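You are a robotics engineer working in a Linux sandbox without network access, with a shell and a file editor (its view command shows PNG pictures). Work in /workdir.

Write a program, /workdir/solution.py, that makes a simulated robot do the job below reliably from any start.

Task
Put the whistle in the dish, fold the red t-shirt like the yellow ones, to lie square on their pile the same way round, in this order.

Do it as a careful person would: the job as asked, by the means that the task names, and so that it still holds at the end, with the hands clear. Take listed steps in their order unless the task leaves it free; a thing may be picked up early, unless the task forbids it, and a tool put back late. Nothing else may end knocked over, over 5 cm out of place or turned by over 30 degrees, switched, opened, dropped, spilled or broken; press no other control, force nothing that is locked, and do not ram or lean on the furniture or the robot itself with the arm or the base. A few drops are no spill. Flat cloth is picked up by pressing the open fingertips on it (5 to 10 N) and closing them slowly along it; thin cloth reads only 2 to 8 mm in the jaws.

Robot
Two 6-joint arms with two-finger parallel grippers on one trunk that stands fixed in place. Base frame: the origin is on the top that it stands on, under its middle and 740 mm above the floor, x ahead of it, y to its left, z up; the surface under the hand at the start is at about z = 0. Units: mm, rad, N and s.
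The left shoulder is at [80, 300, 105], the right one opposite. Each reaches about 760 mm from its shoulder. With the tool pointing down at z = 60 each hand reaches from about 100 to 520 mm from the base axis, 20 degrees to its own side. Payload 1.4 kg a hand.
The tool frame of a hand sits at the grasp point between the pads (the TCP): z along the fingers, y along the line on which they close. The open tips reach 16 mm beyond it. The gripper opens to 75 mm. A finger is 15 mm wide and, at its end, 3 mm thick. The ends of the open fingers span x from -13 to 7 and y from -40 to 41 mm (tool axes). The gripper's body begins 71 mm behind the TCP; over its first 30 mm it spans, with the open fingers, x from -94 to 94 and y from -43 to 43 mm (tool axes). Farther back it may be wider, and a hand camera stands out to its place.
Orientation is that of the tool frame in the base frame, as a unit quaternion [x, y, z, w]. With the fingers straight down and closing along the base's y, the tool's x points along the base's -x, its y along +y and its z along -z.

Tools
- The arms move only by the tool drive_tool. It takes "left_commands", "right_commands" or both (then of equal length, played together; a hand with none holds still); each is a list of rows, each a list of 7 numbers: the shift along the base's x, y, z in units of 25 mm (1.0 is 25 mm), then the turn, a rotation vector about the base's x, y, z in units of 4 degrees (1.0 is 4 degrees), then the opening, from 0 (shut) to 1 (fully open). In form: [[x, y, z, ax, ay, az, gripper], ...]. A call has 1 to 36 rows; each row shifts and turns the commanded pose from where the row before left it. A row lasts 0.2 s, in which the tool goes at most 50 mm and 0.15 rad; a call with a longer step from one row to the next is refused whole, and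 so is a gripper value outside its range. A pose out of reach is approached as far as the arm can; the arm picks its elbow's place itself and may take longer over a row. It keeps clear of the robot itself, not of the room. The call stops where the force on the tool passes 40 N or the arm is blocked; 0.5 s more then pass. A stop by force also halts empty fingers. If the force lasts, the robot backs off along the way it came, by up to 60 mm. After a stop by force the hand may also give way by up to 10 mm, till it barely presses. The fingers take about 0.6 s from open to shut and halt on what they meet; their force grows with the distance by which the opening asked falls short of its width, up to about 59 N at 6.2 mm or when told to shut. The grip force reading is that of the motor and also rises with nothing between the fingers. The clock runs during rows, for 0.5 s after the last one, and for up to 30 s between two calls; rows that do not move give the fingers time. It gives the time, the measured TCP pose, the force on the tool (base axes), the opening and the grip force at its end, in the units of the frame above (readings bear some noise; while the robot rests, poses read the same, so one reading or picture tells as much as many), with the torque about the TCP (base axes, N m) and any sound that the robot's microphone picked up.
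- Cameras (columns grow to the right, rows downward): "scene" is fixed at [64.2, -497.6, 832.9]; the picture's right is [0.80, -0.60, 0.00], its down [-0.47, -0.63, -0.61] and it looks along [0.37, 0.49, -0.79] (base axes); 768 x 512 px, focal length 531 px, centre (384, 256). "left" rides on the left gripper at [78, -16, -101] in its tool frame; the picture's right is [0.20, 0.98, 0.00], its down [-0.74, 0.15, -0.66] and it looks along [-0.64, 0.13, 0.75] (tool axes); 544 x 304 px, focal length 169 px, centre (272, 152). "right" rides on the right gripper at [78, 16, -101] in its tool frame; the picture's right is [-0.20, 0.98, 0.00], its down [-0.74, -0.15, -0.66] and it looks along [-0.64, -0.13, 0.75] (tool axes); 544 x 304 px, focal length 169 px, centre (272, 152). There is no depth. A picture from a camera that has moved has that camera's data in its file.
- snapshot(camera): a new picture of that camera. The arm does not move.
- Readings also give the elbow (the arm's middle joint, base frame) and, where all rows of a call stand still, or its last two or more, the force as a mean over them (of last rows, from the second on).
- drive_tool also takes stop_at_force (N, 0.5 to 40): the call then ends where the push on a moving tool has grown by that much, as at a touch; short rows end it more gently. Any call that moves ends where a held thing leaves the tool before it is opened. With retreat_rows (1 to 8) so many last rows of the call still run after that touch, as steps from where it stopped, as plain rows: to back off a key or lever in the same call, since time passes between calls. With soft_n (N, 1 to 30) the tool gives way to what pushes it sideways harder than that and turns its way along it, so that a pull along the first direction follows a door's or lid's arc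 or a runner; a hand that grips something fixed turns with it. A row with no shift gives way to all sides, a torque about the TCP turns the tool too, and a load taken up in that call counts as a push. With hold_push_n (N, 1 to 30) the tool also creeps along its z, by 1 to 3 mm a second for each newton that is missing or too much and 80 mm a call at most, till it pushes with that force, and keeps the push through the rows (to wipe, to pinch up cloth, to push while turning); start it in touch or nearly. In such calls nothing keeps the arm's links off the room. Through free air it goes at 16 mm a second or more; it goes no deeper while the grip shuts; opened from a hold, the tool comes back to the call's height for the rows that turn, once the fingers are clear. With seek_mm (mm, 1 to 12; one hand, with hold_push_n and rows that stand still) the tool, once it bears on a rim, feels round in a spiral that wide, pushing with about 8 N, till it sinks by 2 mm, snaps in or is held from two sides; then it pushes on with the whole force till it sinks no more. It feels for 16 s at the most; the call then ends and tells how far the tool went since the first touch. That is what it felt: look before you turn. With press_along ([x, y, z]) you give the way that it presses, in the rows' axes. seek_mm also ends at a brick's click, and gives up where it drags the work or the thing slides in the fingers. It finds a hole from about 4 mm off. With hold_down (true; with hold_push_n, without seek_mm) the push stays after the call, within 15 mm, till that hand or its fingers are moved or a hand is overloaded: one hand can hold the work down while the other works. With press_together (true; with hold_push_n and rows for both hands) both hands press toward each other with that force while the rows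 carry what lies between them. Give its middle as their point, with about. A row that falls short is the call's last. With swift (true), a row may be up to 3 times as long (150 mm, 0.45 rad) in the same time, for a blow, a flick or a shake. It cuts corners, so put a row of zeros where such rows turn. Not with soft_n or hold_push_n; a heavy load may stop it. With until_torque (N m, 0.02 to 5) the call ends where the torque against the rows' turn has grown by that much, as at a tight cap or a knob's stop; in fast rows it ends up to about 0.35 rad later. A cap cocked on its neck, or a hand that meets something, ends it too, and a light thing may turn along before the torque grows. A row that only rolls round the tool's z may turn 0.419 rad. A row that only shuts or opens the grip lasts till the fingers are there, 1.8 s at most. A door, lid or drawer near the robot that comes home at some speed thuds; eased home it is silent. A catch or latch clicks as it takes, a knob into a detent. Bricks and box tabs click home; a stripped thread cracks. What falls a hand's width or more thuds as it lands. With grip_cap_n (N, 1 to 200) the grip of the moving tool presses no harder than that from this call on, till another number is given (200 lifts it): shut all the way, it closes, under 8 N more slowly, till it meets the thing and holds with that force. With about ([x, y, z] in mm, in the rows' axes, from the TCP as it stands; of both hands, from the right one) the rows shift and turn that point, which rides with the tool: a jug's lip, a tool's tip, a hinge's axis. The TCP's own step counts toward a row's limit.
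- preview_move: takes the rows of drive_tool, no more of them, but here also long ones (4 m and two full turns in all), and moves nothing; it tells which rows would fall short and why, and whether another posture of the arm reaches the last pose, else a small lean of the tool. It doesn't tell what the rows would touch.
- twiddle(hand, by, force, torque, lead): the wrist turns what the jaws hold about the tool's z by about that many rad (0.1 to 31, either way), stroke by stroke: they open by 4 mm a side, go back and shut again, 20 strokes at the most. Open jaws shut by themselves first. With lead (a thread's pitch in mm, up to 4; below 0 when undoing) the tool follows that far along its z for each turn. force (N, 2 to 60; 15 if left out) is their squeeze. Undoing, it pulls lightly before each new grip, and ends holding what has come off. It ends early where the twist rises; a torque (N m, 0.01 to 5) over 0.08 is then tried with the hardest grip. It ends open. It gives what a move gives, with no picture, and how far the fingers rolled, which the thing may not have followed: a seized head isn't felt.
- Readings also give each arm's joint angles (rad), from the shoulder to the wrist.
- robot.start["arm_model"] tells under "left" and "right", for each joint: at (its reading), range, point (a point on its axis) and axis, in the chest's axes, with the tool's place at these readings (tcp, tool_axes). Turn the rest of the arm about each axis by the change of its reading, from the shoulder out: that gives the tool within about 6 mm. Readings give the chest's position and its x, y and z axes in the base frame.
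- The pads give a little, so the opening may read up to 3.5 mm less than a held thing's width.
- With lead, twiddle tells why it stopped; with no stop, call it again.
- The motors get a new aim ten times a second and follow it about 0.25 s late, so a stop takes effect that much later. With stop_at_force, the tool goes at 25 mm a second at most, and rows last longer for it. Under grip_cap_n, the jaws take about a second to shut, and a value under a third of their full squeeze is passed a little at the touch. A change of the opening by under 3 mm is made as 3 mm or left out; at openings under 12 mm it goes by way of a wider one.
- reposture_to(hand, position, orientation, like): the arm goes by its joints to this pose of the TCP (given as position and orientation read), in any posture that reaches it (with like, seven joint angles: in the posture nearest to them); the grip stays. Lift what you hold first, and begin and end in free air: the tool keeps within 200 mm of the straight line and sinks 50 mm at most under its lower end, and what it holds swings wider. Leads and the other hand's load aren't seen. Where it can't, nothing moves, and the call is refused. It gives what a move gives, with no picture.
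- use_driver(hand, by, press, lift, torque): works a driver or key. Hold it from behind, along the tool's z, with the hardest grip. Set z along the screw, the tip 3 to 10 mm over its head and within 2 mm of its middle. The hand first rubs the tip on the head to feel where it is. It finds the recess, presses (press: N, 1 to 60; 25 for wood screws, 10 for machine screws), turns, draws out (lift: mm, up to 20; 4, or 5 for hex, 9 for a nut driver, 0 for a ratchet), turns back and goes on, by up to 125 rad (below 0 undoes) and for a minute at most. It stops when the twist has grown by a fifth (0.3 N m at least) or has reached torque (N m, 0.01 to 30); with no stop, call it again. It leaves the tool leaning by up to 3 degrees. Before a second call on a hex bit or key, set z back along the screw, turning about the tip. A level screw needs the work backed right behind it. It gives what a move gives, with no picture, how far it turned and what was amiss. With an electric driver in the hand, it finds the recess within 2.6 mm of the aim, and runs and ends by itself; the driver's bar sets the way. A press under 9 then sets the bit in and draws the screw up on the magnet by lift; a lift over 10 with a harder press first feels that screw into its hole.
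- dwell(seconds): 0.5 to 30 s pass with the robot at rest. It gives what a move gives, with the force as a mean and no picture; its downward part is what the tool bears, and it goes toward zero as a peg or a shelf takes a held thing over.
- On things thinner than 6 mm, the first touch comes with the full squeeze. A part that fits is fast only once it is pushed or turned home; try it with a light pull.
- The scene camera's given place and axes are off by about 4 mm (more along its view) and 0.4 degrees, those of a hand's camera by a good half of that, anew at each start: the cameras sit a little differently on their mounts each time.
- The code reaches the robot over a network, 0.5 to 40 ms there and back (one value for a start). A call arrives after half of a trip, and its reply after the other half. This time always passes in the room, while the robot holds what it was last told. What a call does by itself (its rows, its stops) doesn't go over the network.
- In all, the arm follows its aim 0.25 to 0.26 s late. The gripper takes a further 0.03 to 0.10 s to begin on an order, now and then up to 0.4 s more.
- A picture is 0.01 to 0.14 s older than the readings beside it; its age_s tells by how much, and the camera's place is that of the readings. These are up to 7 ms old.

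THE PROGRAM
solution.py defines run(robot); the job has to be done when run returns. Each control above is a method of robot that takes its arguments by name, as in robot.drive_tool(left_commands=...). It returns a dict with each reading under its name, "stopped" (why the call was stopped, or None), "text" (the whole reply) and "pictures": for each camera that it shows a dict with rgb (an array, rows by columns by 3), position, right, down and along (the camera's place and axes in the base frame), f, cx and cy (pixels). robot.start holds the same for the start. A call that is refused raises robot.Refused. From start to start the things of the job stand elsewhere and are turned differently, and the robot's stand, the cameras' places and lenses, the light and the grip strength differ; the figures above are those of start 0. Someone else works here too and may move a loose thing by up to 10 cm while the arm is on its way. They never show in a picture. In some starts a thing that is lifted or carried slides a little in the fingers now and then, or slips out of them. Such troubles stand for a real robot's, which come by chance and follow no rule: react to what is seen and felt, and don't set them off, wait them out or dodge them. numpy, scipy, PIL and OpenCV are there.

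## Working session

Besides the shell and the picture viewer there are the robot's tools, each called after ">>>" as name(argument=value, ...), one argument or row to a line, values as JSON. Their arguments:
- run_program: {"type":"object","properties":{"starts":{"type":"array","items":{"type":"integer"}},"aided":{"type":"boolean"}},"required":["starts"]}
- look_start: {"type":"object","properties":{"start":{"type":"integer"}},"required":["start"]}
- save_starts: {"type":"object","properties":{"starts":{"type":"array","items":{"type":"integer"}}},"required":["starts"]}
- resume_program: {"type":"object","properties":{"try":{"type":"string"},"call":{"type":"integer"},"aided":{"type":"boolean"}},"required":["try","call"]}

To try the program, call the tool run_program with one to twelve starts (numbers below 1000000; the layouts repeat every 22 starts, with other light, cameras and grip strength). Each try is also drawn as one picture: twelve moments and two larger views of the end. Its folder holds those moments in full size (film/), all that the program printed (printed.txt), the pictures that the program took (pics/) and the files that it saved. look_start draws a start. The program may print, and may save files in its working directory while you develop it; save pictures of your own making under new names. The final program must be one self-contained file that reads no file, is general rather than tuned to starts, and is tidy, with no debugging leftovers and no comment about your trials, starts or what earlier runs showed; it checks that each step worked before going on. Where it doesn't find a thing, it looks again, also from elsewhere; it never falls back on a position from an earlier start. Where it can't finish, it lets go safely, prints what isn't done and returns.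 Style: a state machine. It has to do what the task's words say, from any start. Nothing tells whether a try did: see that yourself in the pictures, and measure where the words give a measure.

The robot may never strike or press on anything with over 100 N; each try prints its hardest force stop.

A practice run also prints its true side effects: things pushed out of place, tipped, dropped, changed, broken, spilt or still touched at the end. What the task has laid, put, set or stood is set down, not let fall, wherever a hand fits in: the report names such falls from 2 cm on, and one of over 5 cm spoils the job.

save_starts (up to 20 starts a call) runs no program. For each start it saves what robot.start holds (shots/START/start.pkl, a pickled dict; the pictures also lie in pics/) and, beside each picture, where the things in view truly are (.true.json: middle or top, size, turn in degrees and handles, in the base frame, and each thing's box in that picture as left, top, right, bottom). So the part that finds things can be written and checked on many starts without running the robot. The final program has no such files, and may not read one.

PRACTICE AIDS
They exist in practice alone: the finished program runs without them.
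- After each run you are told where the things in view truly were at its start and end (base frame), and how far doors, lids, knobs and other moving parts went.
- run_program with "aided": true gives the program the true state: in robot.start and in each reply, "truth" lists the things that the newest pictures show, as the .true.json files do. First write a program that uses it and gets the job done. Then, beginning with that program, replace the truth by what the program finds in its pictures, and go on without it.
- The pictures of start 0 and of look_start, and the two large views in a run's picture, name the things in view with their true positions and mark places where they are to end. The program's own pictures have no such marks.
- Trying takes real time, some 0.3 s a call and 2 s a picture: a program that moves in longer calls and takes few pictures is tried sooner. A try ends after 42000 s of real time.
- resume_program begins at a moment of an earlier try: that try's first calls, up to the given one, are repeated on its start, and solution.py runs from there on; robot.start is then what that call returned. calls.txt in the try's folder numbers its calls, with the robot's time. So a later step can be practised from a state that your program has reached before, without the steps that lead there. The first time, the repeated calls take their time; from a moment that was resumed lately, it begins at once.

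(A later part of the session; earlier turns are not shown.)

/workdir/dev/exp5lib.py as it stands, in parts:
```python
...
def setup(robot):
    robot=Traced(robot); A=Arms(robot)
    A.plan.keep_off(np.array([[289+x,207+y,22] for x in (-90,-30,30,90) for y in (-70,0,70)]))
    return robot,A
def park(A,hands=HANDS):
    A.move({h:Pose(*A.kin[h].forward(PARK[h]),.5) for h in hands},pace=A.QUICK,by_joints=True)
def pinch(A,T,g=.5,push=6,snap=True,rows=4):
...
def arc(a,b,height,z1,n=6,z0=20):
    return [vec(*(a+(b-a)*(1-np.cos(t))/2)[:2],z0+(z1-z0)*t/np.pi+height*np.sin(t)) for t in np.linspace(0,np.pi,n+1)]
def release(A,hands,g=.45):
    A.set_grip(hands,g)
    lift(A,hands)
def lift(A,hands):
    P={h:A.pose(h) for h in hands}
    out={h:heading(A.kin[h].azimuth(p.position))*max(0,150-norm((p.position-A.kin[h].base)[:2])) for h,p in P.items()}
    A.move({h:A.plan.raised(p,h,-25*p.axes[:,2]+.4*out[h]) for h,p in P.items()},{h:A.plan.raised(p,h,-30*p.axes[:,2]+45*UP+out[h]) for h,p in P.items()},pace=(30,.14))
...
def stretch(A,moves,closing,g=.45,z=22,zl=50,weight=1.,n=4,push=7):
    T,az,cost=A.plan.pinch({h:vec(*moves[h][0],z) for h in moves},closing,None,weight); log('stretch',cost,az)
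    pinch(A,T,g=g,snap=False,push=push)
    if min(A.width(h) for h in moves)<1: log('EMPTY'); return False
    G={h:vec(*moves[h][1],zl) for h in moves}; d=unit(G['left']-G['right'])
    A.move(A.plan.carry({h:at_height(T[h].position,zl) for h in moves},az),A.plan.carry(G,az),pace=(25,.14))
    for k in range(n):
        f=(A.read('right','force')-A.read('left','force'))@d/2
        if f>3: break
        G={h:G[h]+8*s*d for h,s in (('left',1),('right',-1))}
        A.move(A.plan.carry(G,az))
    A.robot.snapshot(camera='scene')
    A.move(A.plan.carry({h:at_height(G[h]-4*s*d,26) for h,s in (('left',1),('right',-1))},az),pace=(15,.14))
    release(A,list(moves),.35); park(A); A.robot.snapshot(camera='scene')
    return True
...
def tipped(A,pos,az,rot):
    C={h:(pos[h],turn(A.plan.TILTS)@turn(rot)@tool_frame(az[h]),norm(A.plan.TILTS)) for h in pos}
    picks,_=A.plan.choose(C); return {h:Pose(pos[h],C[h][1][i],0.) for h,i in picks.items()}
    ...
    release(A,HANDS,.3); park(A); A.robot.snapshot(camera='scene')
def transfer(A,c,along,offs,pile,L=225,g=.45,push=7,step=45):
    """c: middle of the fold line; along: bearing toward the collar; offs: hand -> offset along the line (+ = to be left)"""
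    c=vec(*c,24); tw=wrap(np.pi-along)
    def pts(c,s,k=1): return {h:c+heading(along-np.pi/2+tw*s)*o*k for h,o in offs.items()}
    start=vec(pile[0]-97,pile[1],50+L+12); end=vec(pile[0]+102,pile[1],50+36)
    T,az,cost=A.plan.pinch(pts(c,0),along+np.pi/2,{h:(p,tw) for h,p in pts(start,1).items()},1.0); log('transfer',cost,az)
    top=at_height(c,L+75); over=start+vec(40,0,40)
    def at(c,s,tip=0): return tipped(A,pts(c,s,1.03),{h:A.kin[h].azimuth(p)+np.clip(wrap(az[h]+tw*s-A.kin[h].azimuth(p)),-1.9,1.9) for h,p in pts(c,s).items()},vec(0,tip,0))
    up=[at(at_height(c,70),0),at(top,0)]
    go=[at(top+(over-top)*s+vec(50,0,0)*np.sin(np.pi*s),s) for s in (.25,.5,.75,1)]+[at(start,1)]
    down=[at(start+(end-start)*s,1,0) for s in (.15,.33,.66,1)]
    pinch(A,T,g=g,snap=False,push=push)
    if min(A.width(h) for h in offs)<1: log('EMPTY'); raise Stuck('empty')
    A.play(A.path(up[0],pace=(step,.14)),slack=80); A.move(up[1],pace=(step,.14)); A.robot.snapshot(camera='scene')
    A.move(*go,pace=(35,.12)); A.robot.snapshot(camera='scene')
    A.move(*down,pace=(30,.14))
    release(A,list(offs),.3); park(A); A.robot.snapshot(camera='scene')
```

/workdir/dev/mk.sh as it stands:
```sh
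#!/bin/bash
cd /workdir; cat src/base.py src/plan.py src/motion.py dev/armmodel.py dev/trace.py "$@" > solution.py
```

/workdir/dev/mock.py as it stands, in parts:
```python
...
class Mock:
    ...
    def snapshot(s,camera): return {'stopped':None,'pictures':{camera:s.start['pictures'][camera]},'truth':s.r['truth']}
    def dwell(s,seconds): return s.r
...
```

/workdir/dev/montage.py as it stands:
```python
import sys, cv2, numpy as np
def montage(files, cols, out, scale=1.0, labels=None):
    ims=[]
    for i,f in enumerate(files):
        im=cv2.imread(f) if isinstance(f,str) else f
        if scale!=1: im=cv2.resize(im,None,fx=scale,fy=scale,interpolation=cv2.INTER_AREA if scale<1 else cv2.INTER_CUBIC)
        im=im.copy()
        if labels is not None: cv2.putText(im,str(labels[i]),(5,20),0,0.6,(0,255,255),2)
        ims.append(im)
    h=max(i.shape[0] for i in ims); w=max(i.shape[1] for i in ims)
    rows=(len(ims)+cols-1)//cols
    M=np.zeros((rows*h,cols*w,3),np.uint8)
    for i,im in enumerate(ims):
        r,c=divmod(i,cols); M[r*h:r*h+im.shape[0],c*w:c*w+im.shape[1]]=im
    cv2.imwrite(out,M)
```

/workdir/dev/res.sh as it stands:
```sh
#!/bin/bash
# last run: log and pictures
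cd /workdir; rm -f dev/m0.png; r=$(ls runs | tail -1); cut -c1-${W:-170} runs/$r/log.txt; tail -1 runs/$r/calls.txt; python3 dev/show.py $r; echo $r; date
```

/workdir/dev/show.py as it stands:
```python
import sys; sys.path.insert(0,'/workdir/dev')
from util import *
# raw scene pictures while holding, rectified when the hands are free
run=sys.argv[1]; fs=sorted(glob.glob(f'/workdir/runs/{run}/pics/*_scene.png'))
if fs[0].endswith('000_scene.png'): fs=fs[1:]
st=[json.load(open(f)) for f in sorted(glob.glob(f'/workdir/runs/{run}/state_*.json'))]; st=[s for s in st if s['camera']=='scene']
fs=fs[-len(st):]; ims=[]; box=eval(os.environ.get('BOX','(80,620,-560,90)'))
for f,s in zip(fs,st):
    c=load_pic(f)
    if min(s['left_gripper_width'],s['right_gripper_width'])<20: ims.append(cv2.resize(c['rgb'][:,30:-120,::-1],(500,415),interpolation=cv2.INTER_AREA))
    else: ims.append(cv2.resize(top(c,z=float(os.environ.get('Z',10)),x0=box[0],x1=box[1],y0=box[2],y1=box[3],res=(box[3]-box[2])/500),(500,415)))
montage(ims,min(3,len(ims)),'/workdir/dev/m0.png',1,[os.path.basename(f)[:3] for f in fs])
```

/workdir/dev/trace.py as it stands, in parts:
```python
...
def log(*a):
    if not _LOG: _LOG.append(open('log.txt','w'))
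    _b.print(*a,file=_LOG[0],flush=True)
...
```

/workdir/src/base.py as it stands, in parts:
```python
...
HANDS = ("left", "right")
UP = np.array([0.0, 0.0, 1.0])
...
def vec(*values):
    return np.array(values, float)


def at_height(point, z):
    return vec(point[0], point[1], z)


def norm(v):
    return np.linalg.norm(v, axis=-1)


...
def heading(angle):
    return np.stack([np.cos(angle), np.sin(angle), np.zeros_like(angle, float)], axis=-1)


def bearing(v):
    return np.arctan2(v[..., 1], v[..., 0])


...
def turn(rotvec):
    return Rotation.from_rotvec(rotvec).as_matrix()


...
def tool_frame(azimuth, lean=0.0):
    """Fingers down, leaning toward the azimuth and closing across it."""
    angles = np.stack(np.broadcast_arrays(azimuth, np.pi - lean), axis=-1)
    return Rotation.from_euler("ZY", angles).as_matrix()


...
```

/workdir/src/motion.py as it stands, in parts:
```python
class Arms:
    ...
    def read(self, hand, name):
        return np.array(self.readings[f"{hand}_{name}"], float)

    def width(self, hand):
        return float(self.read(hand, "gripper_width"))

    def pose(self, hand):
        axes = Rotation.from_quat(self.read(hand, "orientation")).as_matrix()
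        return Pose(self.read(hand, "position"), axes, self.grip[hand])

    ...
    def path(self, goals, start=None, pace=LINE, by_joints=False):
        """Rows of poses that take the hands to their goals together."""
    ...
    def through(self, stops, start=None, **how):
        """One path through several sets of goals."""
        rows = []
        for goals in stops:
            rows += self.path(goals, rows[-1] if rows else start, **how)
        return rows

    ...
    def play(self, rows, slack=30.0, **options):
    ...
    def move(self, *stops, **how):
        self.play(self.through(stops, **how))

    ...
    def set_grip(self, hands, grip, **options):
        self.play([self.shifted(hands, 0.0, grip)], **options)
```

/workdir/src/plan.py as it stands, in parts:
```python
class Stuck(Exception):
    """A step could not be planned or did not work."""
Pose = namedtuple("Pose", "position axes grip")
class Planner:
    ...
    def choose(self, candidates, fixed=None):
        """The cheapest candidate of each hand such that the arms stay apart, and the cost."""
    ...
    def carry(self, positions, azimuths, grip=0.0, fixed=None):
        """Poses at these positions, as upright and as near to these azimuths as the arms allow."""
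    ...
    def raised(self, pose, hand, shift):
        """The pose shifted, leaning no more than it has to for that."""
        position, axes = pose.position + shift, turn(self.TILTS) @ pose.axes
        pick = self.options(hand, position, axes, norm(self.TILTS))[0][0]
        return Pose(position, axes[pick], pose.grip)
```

View /workdir/dev/m0.png

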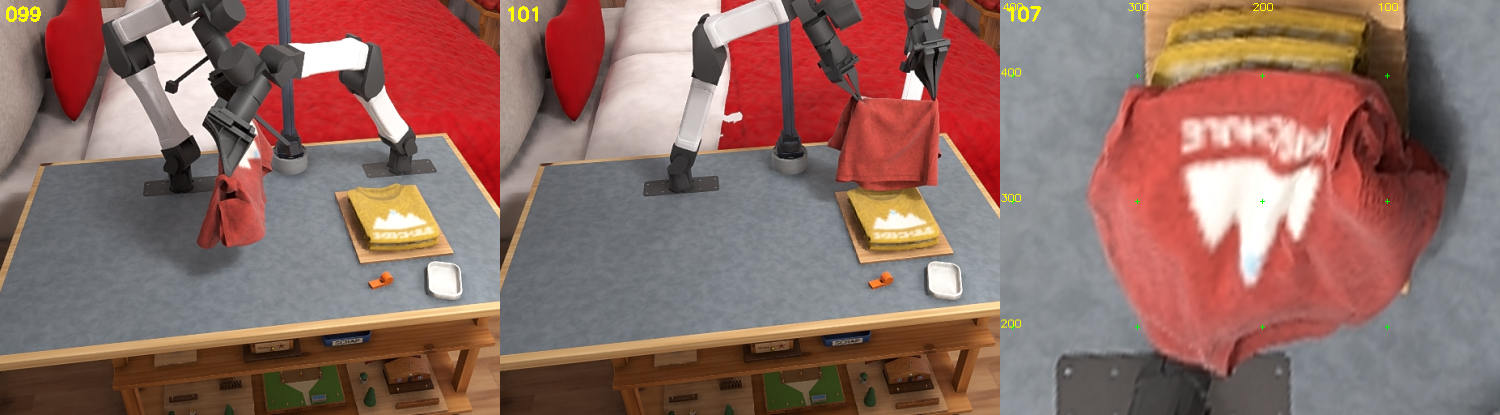

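```bash
cd /workdir; cat >> dev/exp5lib.py <<'E'
def scoop_rows(A,h,edge,inward,az,tilt,g,slide,start=10):
    """lower fingertip starts `start` outside the edge and slides inward along the table"""
    R=turn(np.cross(inward,UP)*tilt)@tool_frame(np.array(az))
    side=R[:,1]*np.sign(-R[:,1]@inward)
    def tcp(tip,g): return tip-16*R[:,2]-side*(g*37.5+1.5)
    return R,tcp,side
def scoop(A,h,edge,inward,az,tilt,g,slide,start=10,push=3,z=8):
    edge=vec(*edge,z); R,tcp,side=scoop_rows(A,h,edge,inward,az,tilt,g,slide)
    t0=edge-start*inward
    A.move({h:Pose(tcp(t0,g)+60*UP,R,g)},pace=A.QUICK,by_joints=True)
    r=A.path({h:Pose(tcp(t0,g)+20*UP,R,g)},pace=(25,.14)); r+=A.path({h:Pose(tcp(t0,g),R,g)},r[-1],pace=(8,.14)); A.play(r)
    P=A.pose(h); rows=[{h:P}]*3; p=P.position
    n=int(np.ceil(slide/8))
    for k in range(n): p=p+inward*slide/n; rows.append({h:Pose(p,R,g)})
    if n: A.play(rows,hold_push_n=push,press_along=[0,0,-1]); A.robot.snapshot(camera=h); P=A.pose(h); p=P.position; rows=[]
    return P,p,rows,side
E
cat > dev/exp5.py <<'E'
def run(robot):
    robot,A=setup(robot)
    h='right'; Y=vec(0,1,0)
    for edge,inw,az,tilt,g,slide,follow in (((400,-360),Y,0.,.8,.5,36,0),((245,-364),Y,0.,.25,.6,0,20),((215,-230),vec(1,0,0),np.pi/2,.7,.5,36,0)):
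        P,p,rows,side=scoop(A,h,edge,inw,az,tilt,g,slide,start=12 if slide else 7)
        for k in range(1,5):
            p=p+(side*g*37.5/4 if slide else inw*follow/4)+vec(.3,0,0); rows.append({h:Pose(p,P.axes,g*(1-k/4))})
        A.play(rows+rows[-1:],hold_push_n=3 if slide else 5,press_along=[0,0,-1]); A.preload={h:8}
        P=A.pose(h); robot.snapshot(camera=h)
        A.move({h:P._replace(position=at_height(P.position,100))}); robot.snapshot(camera='scene'); robot.snapshot(camera=h)
        A.move({h:P._replace(position=at_height(P.position,P.position[2]+12))})
        A.set_grip([h],.3); P=A.pose(h)
        A.move({h:P._replace(position=P.position-inw*30+8*UP)},{h:P._replace(position=P.position-inw*30+60*UP)},pace=(25,.14))
    park(A,[h]); robot.snapshot(camera='scene')
E
dev/mk.sh dev/exp5lib.py dev/exp5.py; python3 dev/mock.py 4 2>&1 | cut -c1-100 | grep -v snap | awk 'NR<9 || /MOCK|Error/'
```

```text
=== start 4
MOCK unreachable right [ 394. -341.   98.] [-0.3   0.68  1.15  1.61 -0.47 -0.4 ]
MOCK unreachable right [ 400. -369.   94.] [-0.46  0.79  1.08  1.7  -0.7  -0.61]
MOCK unreachable right [ 400. -369.   74.] [-0.46  0.79  1.15  1.63 -0.7  -0.61]
MOCK unreachable right [ 400. -369.   54.] [-0.46  0.81  1.2   1.56 -0.7  -0.61]
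MOCK unreachable right [ 401. -346.   92.] [-0.41  0.73  1.18  1.62 -0.72 -0.55]
MOCK unreachable right [ 401. -376.   42.] [-0.47  0.84  1.19  1.54 -0.69 -0.63]
MOCK unreachable right [ 401. -376.   59.] [-0.47  0.83  1.15  1.6  -0.69 -0.63]
MOCK unreachable right [ 401. -376.   76.] [-0.47  0.82  1.1   1.66 -0.69 -0.63]
```

```bash
cd /workdir; sed -i 's/R=turn(np.cross(inward,UP)\*tilt)@tool_frame(np.array(az))/R=turn(np.cross(inward,UP)*tilt)@tool_frame(np.array(az),.25 if az==0 else 0.)/' dev/exp5lib.py; dev/mk.sh dev/exp5lib.py dev/exp5.py; python3 dev/mock.py 4 2>&1 | cut -c1-100 | grep -v snap | awk 'NR<6 || /MOCK|Error/' | head -20
```

```text
=== start 4
[1] w0 t1.3 | r [396, -369, 93] F[0, 0, 0] w37.5 g0  
[2] w0 t2.8 | r [396, -369, 33] F[0, 0, 0] w37.5 g0  
[3] w0 t4.9 | r [396, -333, 33] F[0, 0, 0] w37.5 g0  
[5] w0 t6.4 | r [397, -346, 4] F[0, 0, 0] w3 g15  
```

>>> resume_program(
  try="020_start4",
  call=71,
  aided=true,
)

```text
start 4: the program crashed; ended at 125 s after 34 calls; force stops 0; side effects: none; picture: runs/025_start4/film.png
truly, at the start (base frame, mm): whistle middle [488.0, 130.0, 11.0], turned 105.0 degrees; dish top [506.0, 265.0, 4.0], turned -18.0 degrees; red t-shirt middle [401.0, -391.0, 28.0], its own corners (two of the hem, then the upper outer ends) [[405.0, -331.0, 36.0], [426.0, -384.0, 1.0], [391.0, -445.0, 1.0], [363.0, -290.0, 15.0]], the middle of its top edge [341.0, -391.0, 2.0], 20% lying open; dish middle [506.0, 265.0, 9.0], turned -18.0 degrees; folded yellow t-shirt middle [289.0, 207.0, 39.0], turned 91.0 degrees; folded yellow t-shirt middle [285.0, 209.0, 18.0], turned 90.0 degrees; laundry board middle [288.0, 208.0, 4.0], turned 91.0 degrees
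truly, at the end (base frame, mm): whistle middle [488.0, 130.0, 11.0], turned 105.0 degrees; dish top [506.0, 265.0, 4.0], turned -18.0 degrees; red t-shirt middle [306.0, -148.0, 9.0], its own corners (two of the hem, then the upper outer ends) [[256.0, -361.0, 11.0], [365.0, -350.0, 3.0], [340.0, -44.0, 1.0], [247.0, -112.0, 11.0]], the middle of its top edge [299.0, 51.0, 2.0], 56% lying open; handmill base middle [330.0, -100.0, -241.0], turned 90.0 degrees; spares board middle [330.0, -350.0, -326.0], turned 90.0 degrees; folded yellow t-shirt middle [289.0, 207.0, 39.0], turned 91.0 degrees; laundry board middle [288.0, 208.0, 4.0], turned 91.0 degrees; folded yellow t-shirt middle [285.0, 209.0, 18.0], turned 90.0 degrees
Traceback (most recent call last):
  File "solution.py", line 524, in run
    A.move({h:P._replace(position=P.position-inw*30+8*UP)},{h:P._replace(position=P.position-inw*30+60*UP)},pace=(25,.14))
    ~~~~~~^^^^^^^^^^^^^^^^^^^^^^^^^^^^^^^^^^^^^^^^^^^^^^^^^^^^^^^^^^^^^^^^^^^^^^^^^^^^^^^^^^^^^^^^^^^^^^^^^^^^^^^^^^^^^^^^
  File "solution.py", line 324, in move
    self.play(self.through(stops, **how))
    ~~~~~~~~~^^^^^^^^^^^^^^^^^^^^^^^^^^^^
  File "solution.py", line 321, in play
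    raise Stuck("a hand fell short of its goal")
<run_path>.Stuck: a hand fell short of its goal
```

```bash
cd /workdir; rm dev/m0.png; r=$(ls runs | tail -1); grep -v "right $" runs/$r/log.txt | cut -c1-150; python3 - <<E
import sys; sys.path.insert(0,'dev')
from util import *
a=[cv2.resize(cv2.imread(f)[170:330,130:370],(390,260),interpolation=cv2.INTER_CUBIC) for f in sorted(glob.glob('runs/$r/pics/*_scene.png'))[-4:]]
b=[cv2.resize(cv2.imread(f)[30:230,120:420],(390,260),interpolation=cv2.INTER_CUBIC) for f in sorted(glob.glob('runs/$r/pics/*_right.png'))[-8:]]
montage(b+a,4,'dev/m0.png',1)
E
```

```text
[1] w1 t95.5 | r [391, -377, 98] F[0, 0, 0] w37.1 g0 
[2] w5 t97.0 | r [395, -367, 35] F[0, -3, 2] w37.0 g0 
[3] w16 t99.1 | r [399, -341, 34] F[0, -4, 5] w37.0 g0 
[5] w28 t100.7 | r [395, -336, 23] F[-2, 1, 4] w3.8 g39 
[7] w37 t101.7 | r [396, -336, 94] F[-1, 1, 0] w3.8 g39 
[8] snap 3 scene {'own_corners': [[258.0, -363.0, 2.0], [371.0, -337.0, 60.0], [340.0, -44.0, 1.0], [248.0, -110.0, 11.0]], 'neck': [299.0, 51.0, 2.0]
[10] w46 t102.7 | r [396, -338, 44] F[0, -1, 1] w3.8 g39 
[11] w52 t103.6 | r [396, -337, 44] F[1, 0, -1] w22.8 g0 
[12] w59 t105.1 | r [396, -366, 93] F[0, 1, -1] w22.8 g0 
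[13] w60 t106.1 | r [238, -356, 100] F[0, 1, 0] w44.8 g0 
[14] w66 t107.8 | r [245, -352, 27] F[0, -1, 1] w44.8 g0 
[15] w81 t110.0 | r [250, -335, 22] F[0, 0, 5] w5.4 g7 
[17] w91 t111.4 | r [240, -331, 100] F[0, 1, -1] w3.4 g58 
[18] snap 6 scene {'own_corners': [[250.0, -333.0, 82.0], [363.0, -351.0, 3.0], [340.0, -44.0, 1.0], [247.0, -112.0, 11.0]], 'neck': [299.0, 51.0, 2.0
[20] w99 t112.4 | r [254, -337, 44] F[-1, 0, 2] w3.4 g58 
[21] w105 t113.3 | r [255, -337, 43] F[0, 0, 0] w22.4 g0 
[22] w114 t114.8 | r [254, -365, 92] F[-1, 0, -1] w22.4 g0 
[23] w115 t116.7 | r [209, -229, 98] F[1, 1, 0] w37.4 g0 
[24] w116 t117.6 | r [209, -229, 60] F[0, -1, 2] w37.4 g0  right hand out of reach, approached as far as the arm can: row 2 (row 2: the arm would meet
[25] w118 t119.8 | r [246, -231, 37] F[0, 0, 1] w37.4 g0 
[27] w122 t121.3 | r [232, -230, 17] F[0, 0, 1] w0.0 g44 
[29] w124 t122.2 | r [230, -235, 101] F[1, -2, -2] w0.0 g44 
[30] snap 10 scene {'own_corners': [[256.0, -361.0, 11.0], [365.0, -350.0, 3.0], [340.0, -44.0, 1.0], [247.0, -112.0, 11.0]], 'neck': [299.0, 51.0, 2.
[32] w126 t123.2 | r [234, -223, 35] F[0, -1, 2] w0.0 g44 
[33] w126 t124.1 | r [234, -224, 35] F[1, 0, 1] w22.0 g0 
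[34] w128 t124.9 | r [221, -227, 34] F[1, 0, 0] w22.0 g0  right hand out of reach, approached as far as the arm can: row 1 (row 1: the arm would meet 
```

View /workdir/dev/m0.png

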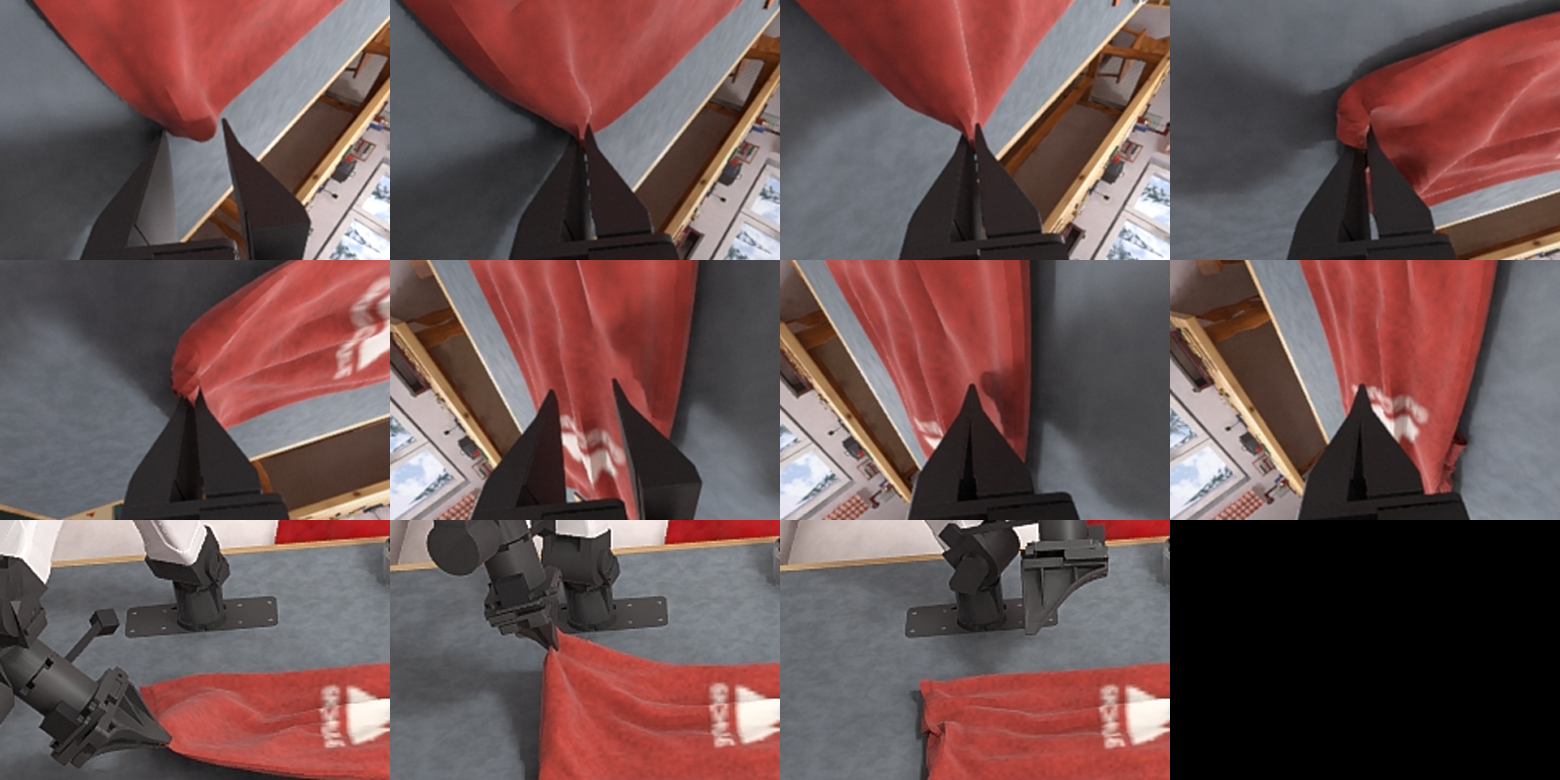

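```bash
cd /workdir; cat >> dev/exp5lib.py <<'E'
def swivel(A,pl,pr,c1,tw,g=.35,z=32):
    pl,pr=vec(*pl,22),vec(*pr,22); d=pl-pr; a0=bearing(d); w=norm(d)/2; c0=at_height((pl+pr)/2,z); c1=vec(*c1,z)
    def pts(s): return {'left':c0+(c1-c0)*s+heading(a0+tw*s)*(w+3),'right':c0+(c1-c0)*s-heading(a0+tw*s)*(w+3)}
    T,az,cost=A.plan.pinch({'left':pl,'right':pr},a0,{h:(p,tw) for h,p in pts(1).items()},.3); log('swivel',cost,az)
    stops=[A.plan.carry(pts(s),{h:az[h]+tw*s for h in HANDS}) for s in np.linspace(0,1,7)]
    pinch(A,T,g=g,snap=False,push=6)
    if min(A.width(h) for h in HANDS)<1: log('EMPTY'); raise Stuck('empty')
    A.play(A.path(stops[0]),slack=80)
    A.move(*stops[1:],pace=(25,.12))
    release(A,HANDS,.25); park(A); A.robot.snapshot(camera='scene')
E
cat > dev/exp5.py <<'E'
def run(robot):
    robot,A=setup(robot)
    swivel(A,(325,35),(320,-332),(345,-130),np.radians(78))
    robot.dwell(seconds=.5)
E
dev/mk.sh dev/exp5lib.py dev/exp5.py; python3 dev/mock.py 4 2>&1 | cut -c1-130 | grep -v snap | head -20
```

```text
=== start 4
swivel 0.3098026932374197 {'left': np.float64(-0.79902129876478), 'right': np.float64(-0.013623135367331729)}
[1] w0 t1.1 | l [325, 35, 82] F[0, 0, -1] w26.25 g0 | r [320, -332, 82] F[0, 0, 0] w26.25 g0  
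[2] w0 t2.6 | l [325, 35, 22] F[0, 0, -1] w26.25 g0 | r [320, -332, 22] F[0, 0, 0] w26.25 g0  
[3] w0 t4.7 | l [325, 35, 22] F[0, 0, -1] w3 g15 | r [320, -332, 22] F[0, 0, 0] w3 g15  
[4] w0 t5.4 | l [325, 38, 32] F[0, 0, -1] w3 g15 | r [320, -335, 32] F[0, 0, 0] w3 g15  
[5] w0 t8.5 | l [163, -89, 32] F[0, 0, -1] w3 g15 | r [527, -171, 32] F[0, 0, 0] w3 g15  
[6] w0 t9.2 | l [163, -89, 32] F[0, 0, -1] w18.75 g0 | r [527, -171, 32] F[0, 0, 0] w18.75 g0  
[7] w0 t10.3 | l [163, -89, 107] F[0, 0, -1] w18.75 g0 | r [525, -173, 107] F[0, 0, 0] w18.75 g0  
[8] w0 t12.8 | l [197, 514, 443] F[0, 0, -1] w37.5 g0 | r [197, -514, 443] F[0, 0, 0] w37.5 g0  
[10] w0 t12.8 | l [197, 514, 443] F[0, 0, -1] w37.5 g0 | r [197, -514, 443] F[0, 0, 0] w37.5 g0  
```

>>> resume_program(
  try="020_start4",
  call=71,
  aided=true,
)

```text
start 4: the program ran to its end; ended at 110 s after 10 calls; force stops 0; side effects: none; picture: runs/026_start4/film.png
truly, at the start (base frame, mm): whistle middle [488.0, 130.0, 11.0], turned 105.0 degrees; dish top [506.0, 265.0, 4.0], turned -18.0 degrees; red t-shirt middle [401.0, -391.0, 28.0], its own corners (two of the hem, then the upper outer ends) [[405.0, -331.0, 36.0], [426.0, -384.0, 1.0], [391.0, -445.0, 1.0], [363.0, -290.0, 15.0]], the middle of its top edge [341.0, -391.0, 2.0], 20% lying open; dish middle [506.0, 265.0, 9.0], turned -18.0 degrees; folded yellow t-shirt middle [289.0, 207.0, 39.0], turned 91.0 degrees; folded yellow t-shirt middle [285.0, 209.0, 18.0], turned 90.0 degrees; laundry board middle [288.0, 208.0, 4.0], turned 91.0 degrees
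truly, at the end (base frame, mm): whistle middle [488.0, 130.0, 11.0], turned 105.0 degrees; dish top [506.0, 265.0, 4.0], turned -18.0 degrees; red t-shirt middle [335.0, -152.0, 10.0], its own corners (two of the hem, then the upper outer ends) [[496.0, -292.0, 2.0], [526.0, -235.0, 2.0], [263.0, -76.0, 1.0], [283.0, -183.0, 11.0]], the middle of its top edge [163.0, -79.0, 4.0], 48% lying open
```

```bash
cd /workdir; W=200 BOX="(90,610,-450,140)" dev/res.sh
```

```text
swivel 0.3098026932374197 {'left': np.float64(-0.79902129876478), 'right': np.float64(-0.013623135367331729)}
[1] w2 t95.8 | l [314, 20, 91] F[0, 0, 0] w25.9 g0 | r [314, -336, 91] F[1, 0, 1] w26.2 g0 
[2] w6 t97.3 | l [327, 39, 23] F[0, 0, 1] w25.9 g0 | r [320, -328, 18] F[0, -1, 6] w26.2 g0 
[3] w29 t100.0 | l [328, 40, 18] F[-1, 0, 7] w1.7 g58 | r [320, -329, 18] F[0, -1, 6] w2.0 g58 
[4] w39 t100.8 | l [324, 43, 28] F[-1, 1, -1] w1.7 g58 | r [314, -332, 31] F[1, 0, -1] w2.0 g58 
[5] w86 t104.2 | l [163, -89, 38] F[-1, 3, 0] w1.3 g57 | r [526, -177, 43] F[-5, -1, -1] w1.9 g58 
[6] w93 t105.2 | l [163, -89, 38] F[0, 1, -1] w18.2 g0 | r [530, -175, 44] F[3, 1, 1] w19.0 g0 
[7] w101 t106.4 | l [163, -89, 104] F[0, 2, -2] w18.2 g0 | r [528, -175, 106] F[1, 1, 0] w19.0 g0 
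[8] w103 t109.3 | l [193, 516, 447] F[1, 0, -1] w37.3 g0 | r [194, -519, 455] F[1, 0, -3] w37.9 g0 
[9] snap 1 scene {'own_corners': [[496.0, -292.0, 2.0], [526.0, -235.0, 2.0], [263.0, -76.0, 1.0], [283.0, -183.0, 11.0]], 'neck': [163.0, -79.0, 4.0], 'lies_open': 0.48, 'top_z': 35.0}
[10] w104 t110.4 | l [193, 516, 447] F[0, -1, 0] w37.3 g0 | r [194, -519, 454] F[0, 0, -2] w37.9 g0 
81 110.4 s dwell
026_start4
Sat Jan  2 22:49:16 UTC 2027
```

View /workdir/dev/m0.png

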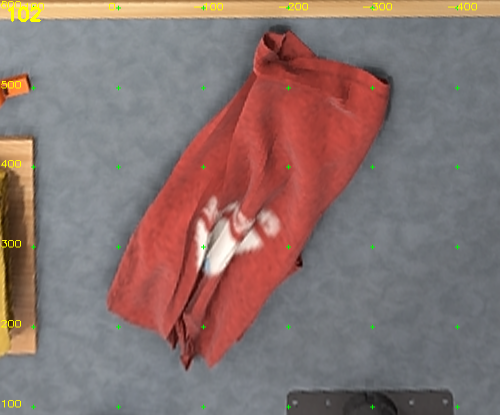

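```bash
cd /workdir; cat >> dev/exp5lib.py <<'E'
def sweep(A,edges,inward,T,g=.55,start=10,follow=8,tilt=.1,push=5):
    """T: upright pinch poses; the outer finger starts outside the edge"""
    Q={}
    for h,p in T.items():
        R=turn(np.cross(inward[h],UP)*tilt)@p.axes
        Q[h]=Pose(at_height(edges[h],24)+inward[h]*(g*37.5-start)-16*R[:,2]*vec(1,1,0),R,g)
    A.move({h:A.plan.raised(p,h,60*UP-30*p.axes[:,2]*vec(1,1,0)) for h,p in Q.items()},pace=A.QUICK,by_joints=True)
    r=A.path({h:A.plan.raised(p,h,24*UP) for h,p in Q.items()},pace=(25,.14)); r+=A.path(Q,r[-1],pace=(8.1,.14)); A.play(r)
    for h in Q: A.robot.snapshot(camera=h)
    P={h:A.pose(h) for h in Q}
    A.play([P]*3+[{h:Pose(P[h].position+inward[h]*follow*min(k,4)/4,P[h].axes,g*max(0,1-k/4)) for h in Q} for k in range(1,6)],hold_push_n=push,press_along=[0,0,-1])
    A.preload={h:12 for h in Q}
    for h in Q: A.robot.snapshot(camera=h)
E
python3 - <<'E'
s=open('/workdir/dev/exp5lib.py').read()
s=s.replace("def transfer(A,c,along,offs,pile,L=225,g=.45,push=7,step=45):","def transfer(A,c,along,offs,pile,L=225,g=.45,push=7,step=45,edge=None):")
s=s.replace("""    pinch(A,T,g=g,snap=False,push=push)
    if min(A.width(h) for h in offs)<1""","""    n=heading(along-np.pi/2); sweep(A,{h:c+n*np.sign(o)*edge for h,o in offs.items()},{h:-n*np.sign(o) for h,o in offs.items()},T)
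    if min(A.width(h) for h in offs)<1""")
open('/workdir/dev/exp5lib.py','w').write(s)
E
cat > dev/exp5.py <<'E'
def run(robot):
    robot,A=setup(robot)
    transfer(A,(319,-163),np.pi/2,{'left':86,'right':-86},(289,207),edge=104)
    robot.dwell(seconds=.5)
E
dev/mk.sh dev/exp5lib.py dev/exp5.py; python3 dev/mock.py 4 2>&1 | cut -c1-130 | grep -v snap | head -8
```

```text
=== start 4
transfer 1.0273183682730447 {'left': np.float64(4.71238898038469), 'right': np.float64(1.5707963267948966)}
[1] w0 t1.7 | l [416, -137, 84] F[0, 0, -1] w41.25 g0 | r [221, -163, 84] F[0, 0, 0] w41.25 g0  
[2] w0 t3.2 | l [414, -154, 24] F[0, 0, -1] w41.25 g0 | r [224, -163, 24] F[0, 0, 0] w41.25 g0  
[5] w0 t5.3 | l [406, -154, 24] F[0, 0, -1] w3 g15 | r [232, -163, 24] F[0, 0, 0] w3 g15  
[8] w0 t6.2 | l [408, -163, 66] F[0, 0, -1] w3 g15 | r [230, -163, 66] F[0, 0, 0] w3 g15  
[9] w0 t7.9 | l [408, -163, 300] F[0, 0, -1] w3 g15 | r [230, -163, 300] F[0, 0, 0] w3 g15  
[11] w0 t12.0 | l [192, 296, 287] F[0, 0, -1] w3 g15 | r [192, 118, 287] F[0, 0, 0] w3 g15  
```

>>> resume_program(
  try="020_start4",
  call=71,
  aided=true,
)

```text
start 4: the program ran to its end; ended at 122 s after 18 calls; force stops 0; side effects: none; picture: runs/027_start4/film.png
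truly, at the start (base frame, mm): whistle middle [488.0, 130.0, 11.0], turned 105.0 degrees; dish top [506.0, 265.0, 4.0], turned -18.0 degrees; red t-shirt middle [401.0, -391.0, 28.0], its own corners (two of the hem, then the upper outer ends) [[405.0, -331.0, 36.0], [426.0, -384.0, 1.0], [391.0, -445.0, 1.0], [363.0, -290.0, 15.0]], the middle of its top edge [341.0, -391.0, 2.0], 20% lying open; dish middle [506.0, 265.0, 9.0], turned -18.0 degrees; folded yellow t-shirt middle [289.0, 207.0, 39.0], turned 91.0 degrees; folded yellow t-shirt middle [285.0, 209.0, 18.0], turned 90.0 degrees; laundry board middle [288.0, 208.0, 4.0], turned 91.0 degrees
truly, at the end (base frame, mm): whistle middle [488.0, 130.0, 11.0], turned 105.0 degrees; dish top [506.0, 265.0, 4.0], turned -18.0 degrees; red t-shirt middle [302.0, 193.0, 58.0], its own corners (two of the hem, then the upper outer ends) [[276.0, 57.0, 2.0], [238.0, 297.0, 50.0], [278.0, 298.0, 30.0], [273.0, 116.0, 56.0]], the middle of its top edge [176.0, 187.0, 52.0], 38% lying open
```

```bash
cd /workdir; W=200 Z=55 BOX="(130,460,10,410)" dev/res.sh | grep -v "w[2-7][0-9]\.. g0\|[tr] $"; r=$(ls runs | tail -1); python3 - <<E
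import sys; sys.path.insert(0,'dev')
from util import *
b=[cv2.resize(cv2.imread(f)[30:230,120:420],(375,250),interpolation=cv2.INTER_CUBIC) for h in ('left','right') for f in sorted(glob.glob('runs/$r/pics/*_%s.png'%h))[-2:]]
cv2.imwrite('dev/m0.png',np.vstack([np.hstack(b),cv2.imread('dev/m0.png')]))
E
```

```text
transfer 1.0273183682730447 {'left': np.float64(4.71238898038469), 'right': np.float64(1.5707963267948966)}
[5] w26 t100.5 | l [411, -156, 30] F[2, -1, 6] w2.5 g10 | r [232, -162, 16] F[-3, 1, 6] w4.2 g15 
[8] w35 t101.4 | l [404, -156, 58] F[0, 0, -1] w2.5 g10 | r [229, -165, 72] F[0, 1, -1] w3.8 g13 
[9] w49 t103.2 | l [408, -172, 299] F[-3, 2, -3] w2.5 g10 | r [233, -161, 299] F[2, 0, -2] w4.0 g13 
[10] snap 5 scene {'own_corners': [[216.0, -181.0, 93.0], [427.0, -235.0, 86.0], [463.0, -195.0, 136.0], [232.0, -148.0, 161.0]], 'neck': [262.0, -122.0, 113.0], 'lies_open': 0.22, 'top_z': 318.0}
[11] w83 t107.7 | l [192, 300, 299] F[0, 1, 1] w2.5 g10 | r [188, 118, 295] F[0, 0, -1] w3.8 g12 
[12] snap 6 scene {'own_corners': [[211.0, 94.0, 97.0], [283.0, 311.0, 96.0], [217.0, 339.0, 139.0], [197.0, 124.0, 136.0]], 'neck': [159.0, 180.0, 90.0], 'lies_open': 0.23, 'top_z': 302.0}
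[13] w114 t111.0 | l [385, 298, 87] F[-2, 1, 0] w2.5 g10 | r [387, 120, 91] F[0, 1, 1] w3.8 g13 
[17] snap 7 scene {'own_corners': [[276.0, 57.0, 2.0], [238.0, 297.0, 50.0], [278.0, 298.0, 30.0], [273.0, 116.0, 56.0]], 'neck': [176.0, 187.0, 52.0], 'lies_open': 0.38, 'top_z': 98.0}
89 121.9 s dwell
027_start4
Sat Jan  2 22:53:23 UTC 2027
```

View /workdir/dev/m0.png

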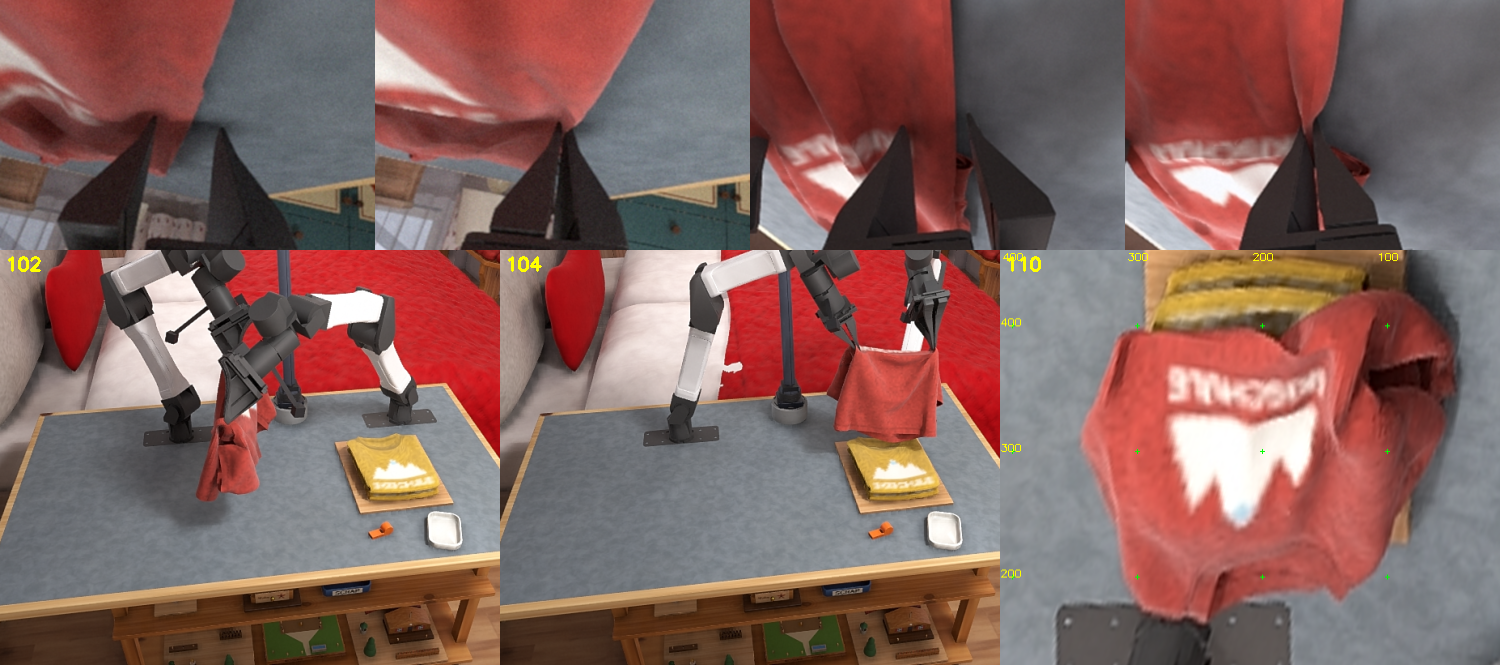

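```bash
cd /workdir; cat >> dev/exp5lib.py <<'E'
def grasp(A,T,S,g=.45,push=6):
    """T: pinch poses; S: hand -> (edge, inward, R, slide) scoops; both at once"""
    Q={h:p._replace(grip=g) for h,p in T.items()}; side={}
    for h,(edge,inw,R,slide) in S.items():
        side[h]=R[:,1]*np.sign(-R[:,1]@inw); Q[h]=Pose(vec(*edge,8)-12*inw-16*R[:,2]-side[h]*(.5*37.5+1.5),R,.5)
    A.move({h:A.plan.raised(p,h,60*UP) for h,p in Q.items()},pace=A.QUICK,by_joints=True)
    r=A.path({h:A.plan.raised(p,h,22*UP) for h,p in Q.items()},pace=(25,.14)); r+=A.path(Q,r[-1],pace=(8.1,.14)); A.play(r)
    P={h:A.pose(h) for h in Q}; rows=[P]*3
    for k in range(1,6): rows.append({h:P[h]._replace(position=P[h].position+(S[h][1]*S[h][3]*k/5 if h in S else 0)) for h in Q})
    for k in (1,2,3,4,4): rows.append({h:Pose(rows[7][h].position+(side[h]*19*k/4 if h in S else vec(.3*k,0,0)),P[h].axes,Q[h].grip*(1-k/4)) for h in Q})
    A.play(rows,hold_push_n=push,press_along=[0,0,-1]); A.preload={h:12 for h in Q}
    if min(A.width(h) for h in Q)<1: log('EMPTY'); raise Stuck('empty')
def near_to(A,pos,R):
    C={h:(pos[h],turn(A.plan.TILTS)@R[h],norm(A.plan.TILTS)) for h in pos}
    picks,_=A.plan.choose(C); return {h:Pose(pos[h],C[h][1][i],0.) for h,i in picks.items()}
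def let_go(A,hands,g=.3):
    A.set_grip(hands,g); lift(A,hands)
def fliplay(A,pl,edge_r,L,x_end,speed=60):
    Y=vec(0,1,0)
    T,az,cost=A.plan.pinch({'left':vec(*pl,22)},0.,None,1.5)
    grasp(A,T,{'right':(edge_r,Y,turn(vec(.7,0,0))@tool_frame(np.array(0.),.25),36)},push=5)
    P={h:A.pose(h) for h in HANDS}; R={h:P[h].axes for h in HANDS}; y={h:P[h].position[1]+s*8 for h,s in (('left',1),('right',-1))}
    def both(x,z): return near_to(A,{h:vec(x,y[h],z) for h in HANDS},R)
    A.play(A.path(both(pl[0],70)),slack=80)
    A.move(both(pl[0],200),both(pl[0],L+50),pace=(70,.25)); A.robot.snapshot(camera='scene')
    a=vec(x_end+L+25,L+35); b=vec(x_end,30)
    rows=A.through([both(*a)],pace=(48,.2)); rows+=A.through([both(*(a+(b-a)*s)) for s in (.25,.5,.75,1)],rows[-1],pace=(speed,.25))
    A.play(rows); let_go(A,HANDS); park(A); A.robot.snapshot(camera='scene')
E
cat > dev/exp5.py <<'E'
def run(robot):
    robot,A=setup(robot)
    fliplay(A,(403,24),(403,-356),335,180)
    robot.dwell(seconds=.5)
E
dev/mk.sh dev/exp5lib.py dev/exp5.py; python3 dev/mock.py 4 2>&1 | cut -c1-130 | grep -v snap | head -12
```

```text
=== start 4
[1] w0 t1.7 | l [403, 25, 82] F[0, 0, -1] w33.75 g0 | r [399, -362, 93] F[0, 0, 0] w37.5 g0  
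[2] w0 t3.2 | l [403, 25, 22] F[0, 0, -1] w33.75 g0 | r [399, -362, 33] F[0, 0, 0] w37.5 g0  
[3] w0 t6.3 | l [404, 25, 22] F[0, 0, -1] w3 g15 | r [399, -341, 21] F[0, 0, 0] w3 g15  
[4] w0 t7.2 | l [403, 33, 66] F[0, 0, -1] w3 g15 | r [403, -349, 66] F[0, 0, 0] w3 g15  
[5] w0 t8.7 | l [403, 33, 385] F[0, 0, -1] w3 g15 | r [403, -349, 385] F[0, 0, 0] w3 g15  
[7] w0 t12.6 | l [180, 33, 30] F[0, 0, -1] w3 g15 | r [180, -349, 30] F[0, 0, 0] w3 g15  
[8] w0 t13.3 | l [180, 33, 30] F[0, 0, -1] w22.5 g0 | r [180, -349, 30] F[0, 0, 0] w22.5 g0  
[9] w0 t14.4 | l [180, 36, 105] F[0, 0, -1] w22.5 g0 | r [191, -375, 97] F[0, 0, 0] w22.5 g0  
[10] w0 t16.9 | l [197, 514, 443] F[0, 0, -1] w37.5 g0 | r [197, -514, 443] F[0, 0, 0] w37.5 g0  
[12] w0 t16.9 | l [197, 514, 443] F[0, 0, -1] w37.5 g0 | r [197, -514, 443] F[0, 0, 0] w37.5 g0  
```

>>> resume_program(
  try="011_start4",
  call=50,
  aided=true,
)

```text
start 4: the program ran to its end; ended at 82 s after 12 calls; force stops 0; side effects: none; picture: runs/028_start4/film.png
truly, at the start (base frame, mm): whistle middle [488.0, 130.0, 11.0], turned 105.0 degrees; dish top [506.0, 265.0, 4.0], turned -18.0 degrees; red t-shirt middle [401.0, -391.0, 28.0], its own corners (two of the hem, then the upper outer ends) [[405.0, -331.0, 36.0], [426.0, -384.0, 1.0], [391.0, -445.0, 1.0], [363.0, -290.0, 15.0]], the middle of its top edge [341.0, -391.0, 2.0], 20% lying open; dish middle [506.0, 265.0, 9.0], turned -18.0 degrees; folded yellow t-shirt middle [289.0, 207.0, 39.0], turned 91.0 degrees; folded yellow t-shirt middle [285.0, 209.0, 18.0], turned 90.0 degrees; laundry board middle [288.0, 208.0, 4.0], turned 91.0 degrees
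truly, at the end (base frame, mm): whistle middle [488.0, 130.0, 11.0], turned 105.0 degrees; dish top [506.0, 265.0, 4.0], turned -18.0 degrees; red t-shirt middle [293.0, -137.0, 6.0], its own corners (two of the hem, then the upper outer ends) [[411.0, -361.0, 2.0], [206.0, -346.0, 21.0], [306.0, -22.0, 13.0], [504.0, -31.0, 4.0]], the middle of its top edge [274.0, 59.0, 2.0], 77% lying open
```

```bash
cd /workdir; W=200 BOX="(100,600,-460,140)" dev/res.sh | grep -v "w[2-7][0-9]\.. g0\|[tr] $"
```

```text
[3] w25 t69.4 | l [407, 23, 19] F[-2, 0, 5] w2.8 g58 | r [405, -336, 23] F[-2, 1, 5] w3.4 g20 
[4] w32 t70.3 | l [403, 31, 58] F[-1, 0, -2] w2.8 g58 | r [400, -340, 63] F[1, 0, -1] w3.2 g20 
[5] w43 t72.0 | l [406, 28, 382] F[-1, -1, -1] w2.8 g58 | r [400, -348, 383] F[-1, 2, -2] w3.1 g19 
[6] snap 1 scene {'own_corners': [[367.0, -363.0, 132.0], [416.0, -354.0, 382.0], [460.0, -45.0, 271.0], [446.0, -50.0, 36.0]], 'neck': [445.0, 40.0, 283.0], 'lies_open': 0.16, 'top_z': 395.0}
[7] w70 t76.1 | l [178, 30, 41] F[1, -2, 1] w2.6 g58 | r [185, -345, 43] F[1, 0, 0] w3.0 g18 
[11] snap 2 scene {'own_corners': [[411.0, -361.0, 2.0], [206.0, -346.0, 21.0], [306.0, -22.0, 13.0], [504.0, -31.0, 4.0]], 'neck': [274.0, 59.0, 2.0], 'lies_open': 0.77, 'top_z': 35.0}
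62 81.8 s dwell
028_start4
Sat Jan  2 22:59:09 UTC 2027
```

View /workdir/dev/m0.png

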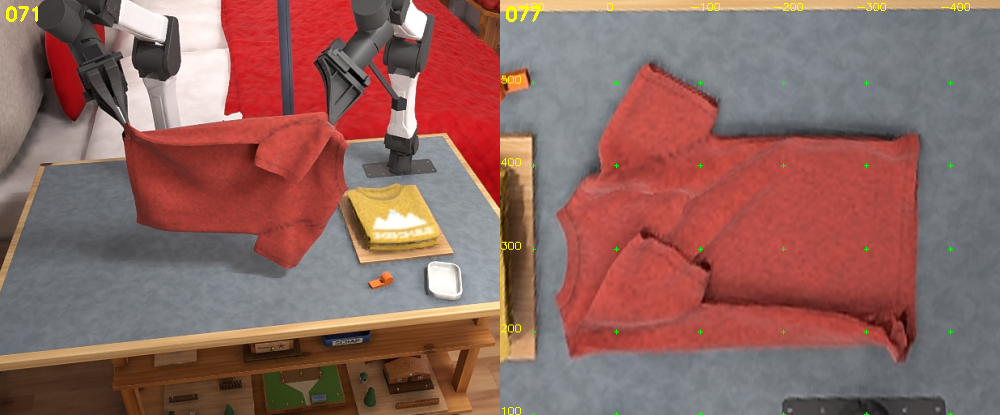

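```bash
cd /workdir; cat >> dev/exp5lib.py <<'E'
def turn_page(A,sleeve,hem,line,tip=.7,n=6):
    X=vec(1,0,0)
    T,az,cost=A.plan.pinch({'left':vec(*sleeve,22),'right':vec(hem[0]-12,hem[1],22)},0.,None,.8); log('page',cost,az)
    T['right']=T['right']._replace(axes=turn(np.cross(-X,UP)*.1)@T['right'].axes)
    grasp(A,T,{},g=.5,push=6)
    a={'left':vec(*sleeve,0),'right':vec(hem[0]-12,hem[1],0)}
    b={'left':vec(2*line-sleeve[0]+18,sleeve[1]+4,0),'right':vec(2*line-hem[0]+12,hem[1]-6,0)}
    P={h:arc(a[h],b[h],(.42 if h=='left' else .5)*norm(a[h]-b[h]),30,n=n,z0=24) for h in HANDS}
    stops=[tipped(A,{h:P[h][k] for h in HANDS},az,vec(0,-tip*min(1,k/(n-1)),0)) for k in range(1,n+1)]
    A.play(A.path(stops[0]),slack=80); A.move(*stops[1:],pace=(35,.14))
    let_go(A,HANDS); park(A); A.robot.snapshot(camera='scene')
E
cat > dev/exp5.py <<'E'
def run(robot):
    robot,A=setup(robot)
    turn_page(A,(485,-60),(428,-338),368)
    robot.dwell(seconds=.5)
E
dev/mk.sh dev/exp5lib.py dev/exp5.py; python3 dev/mock.py 4 2>&1 | cut -c1-130 | grep "MOCK\|rror\|page"
```

```text
page 1.0273717744582482 {'left': np.float64(-1.3089969389957472), 'right': np.float64(-1.5707963267948966)}
```

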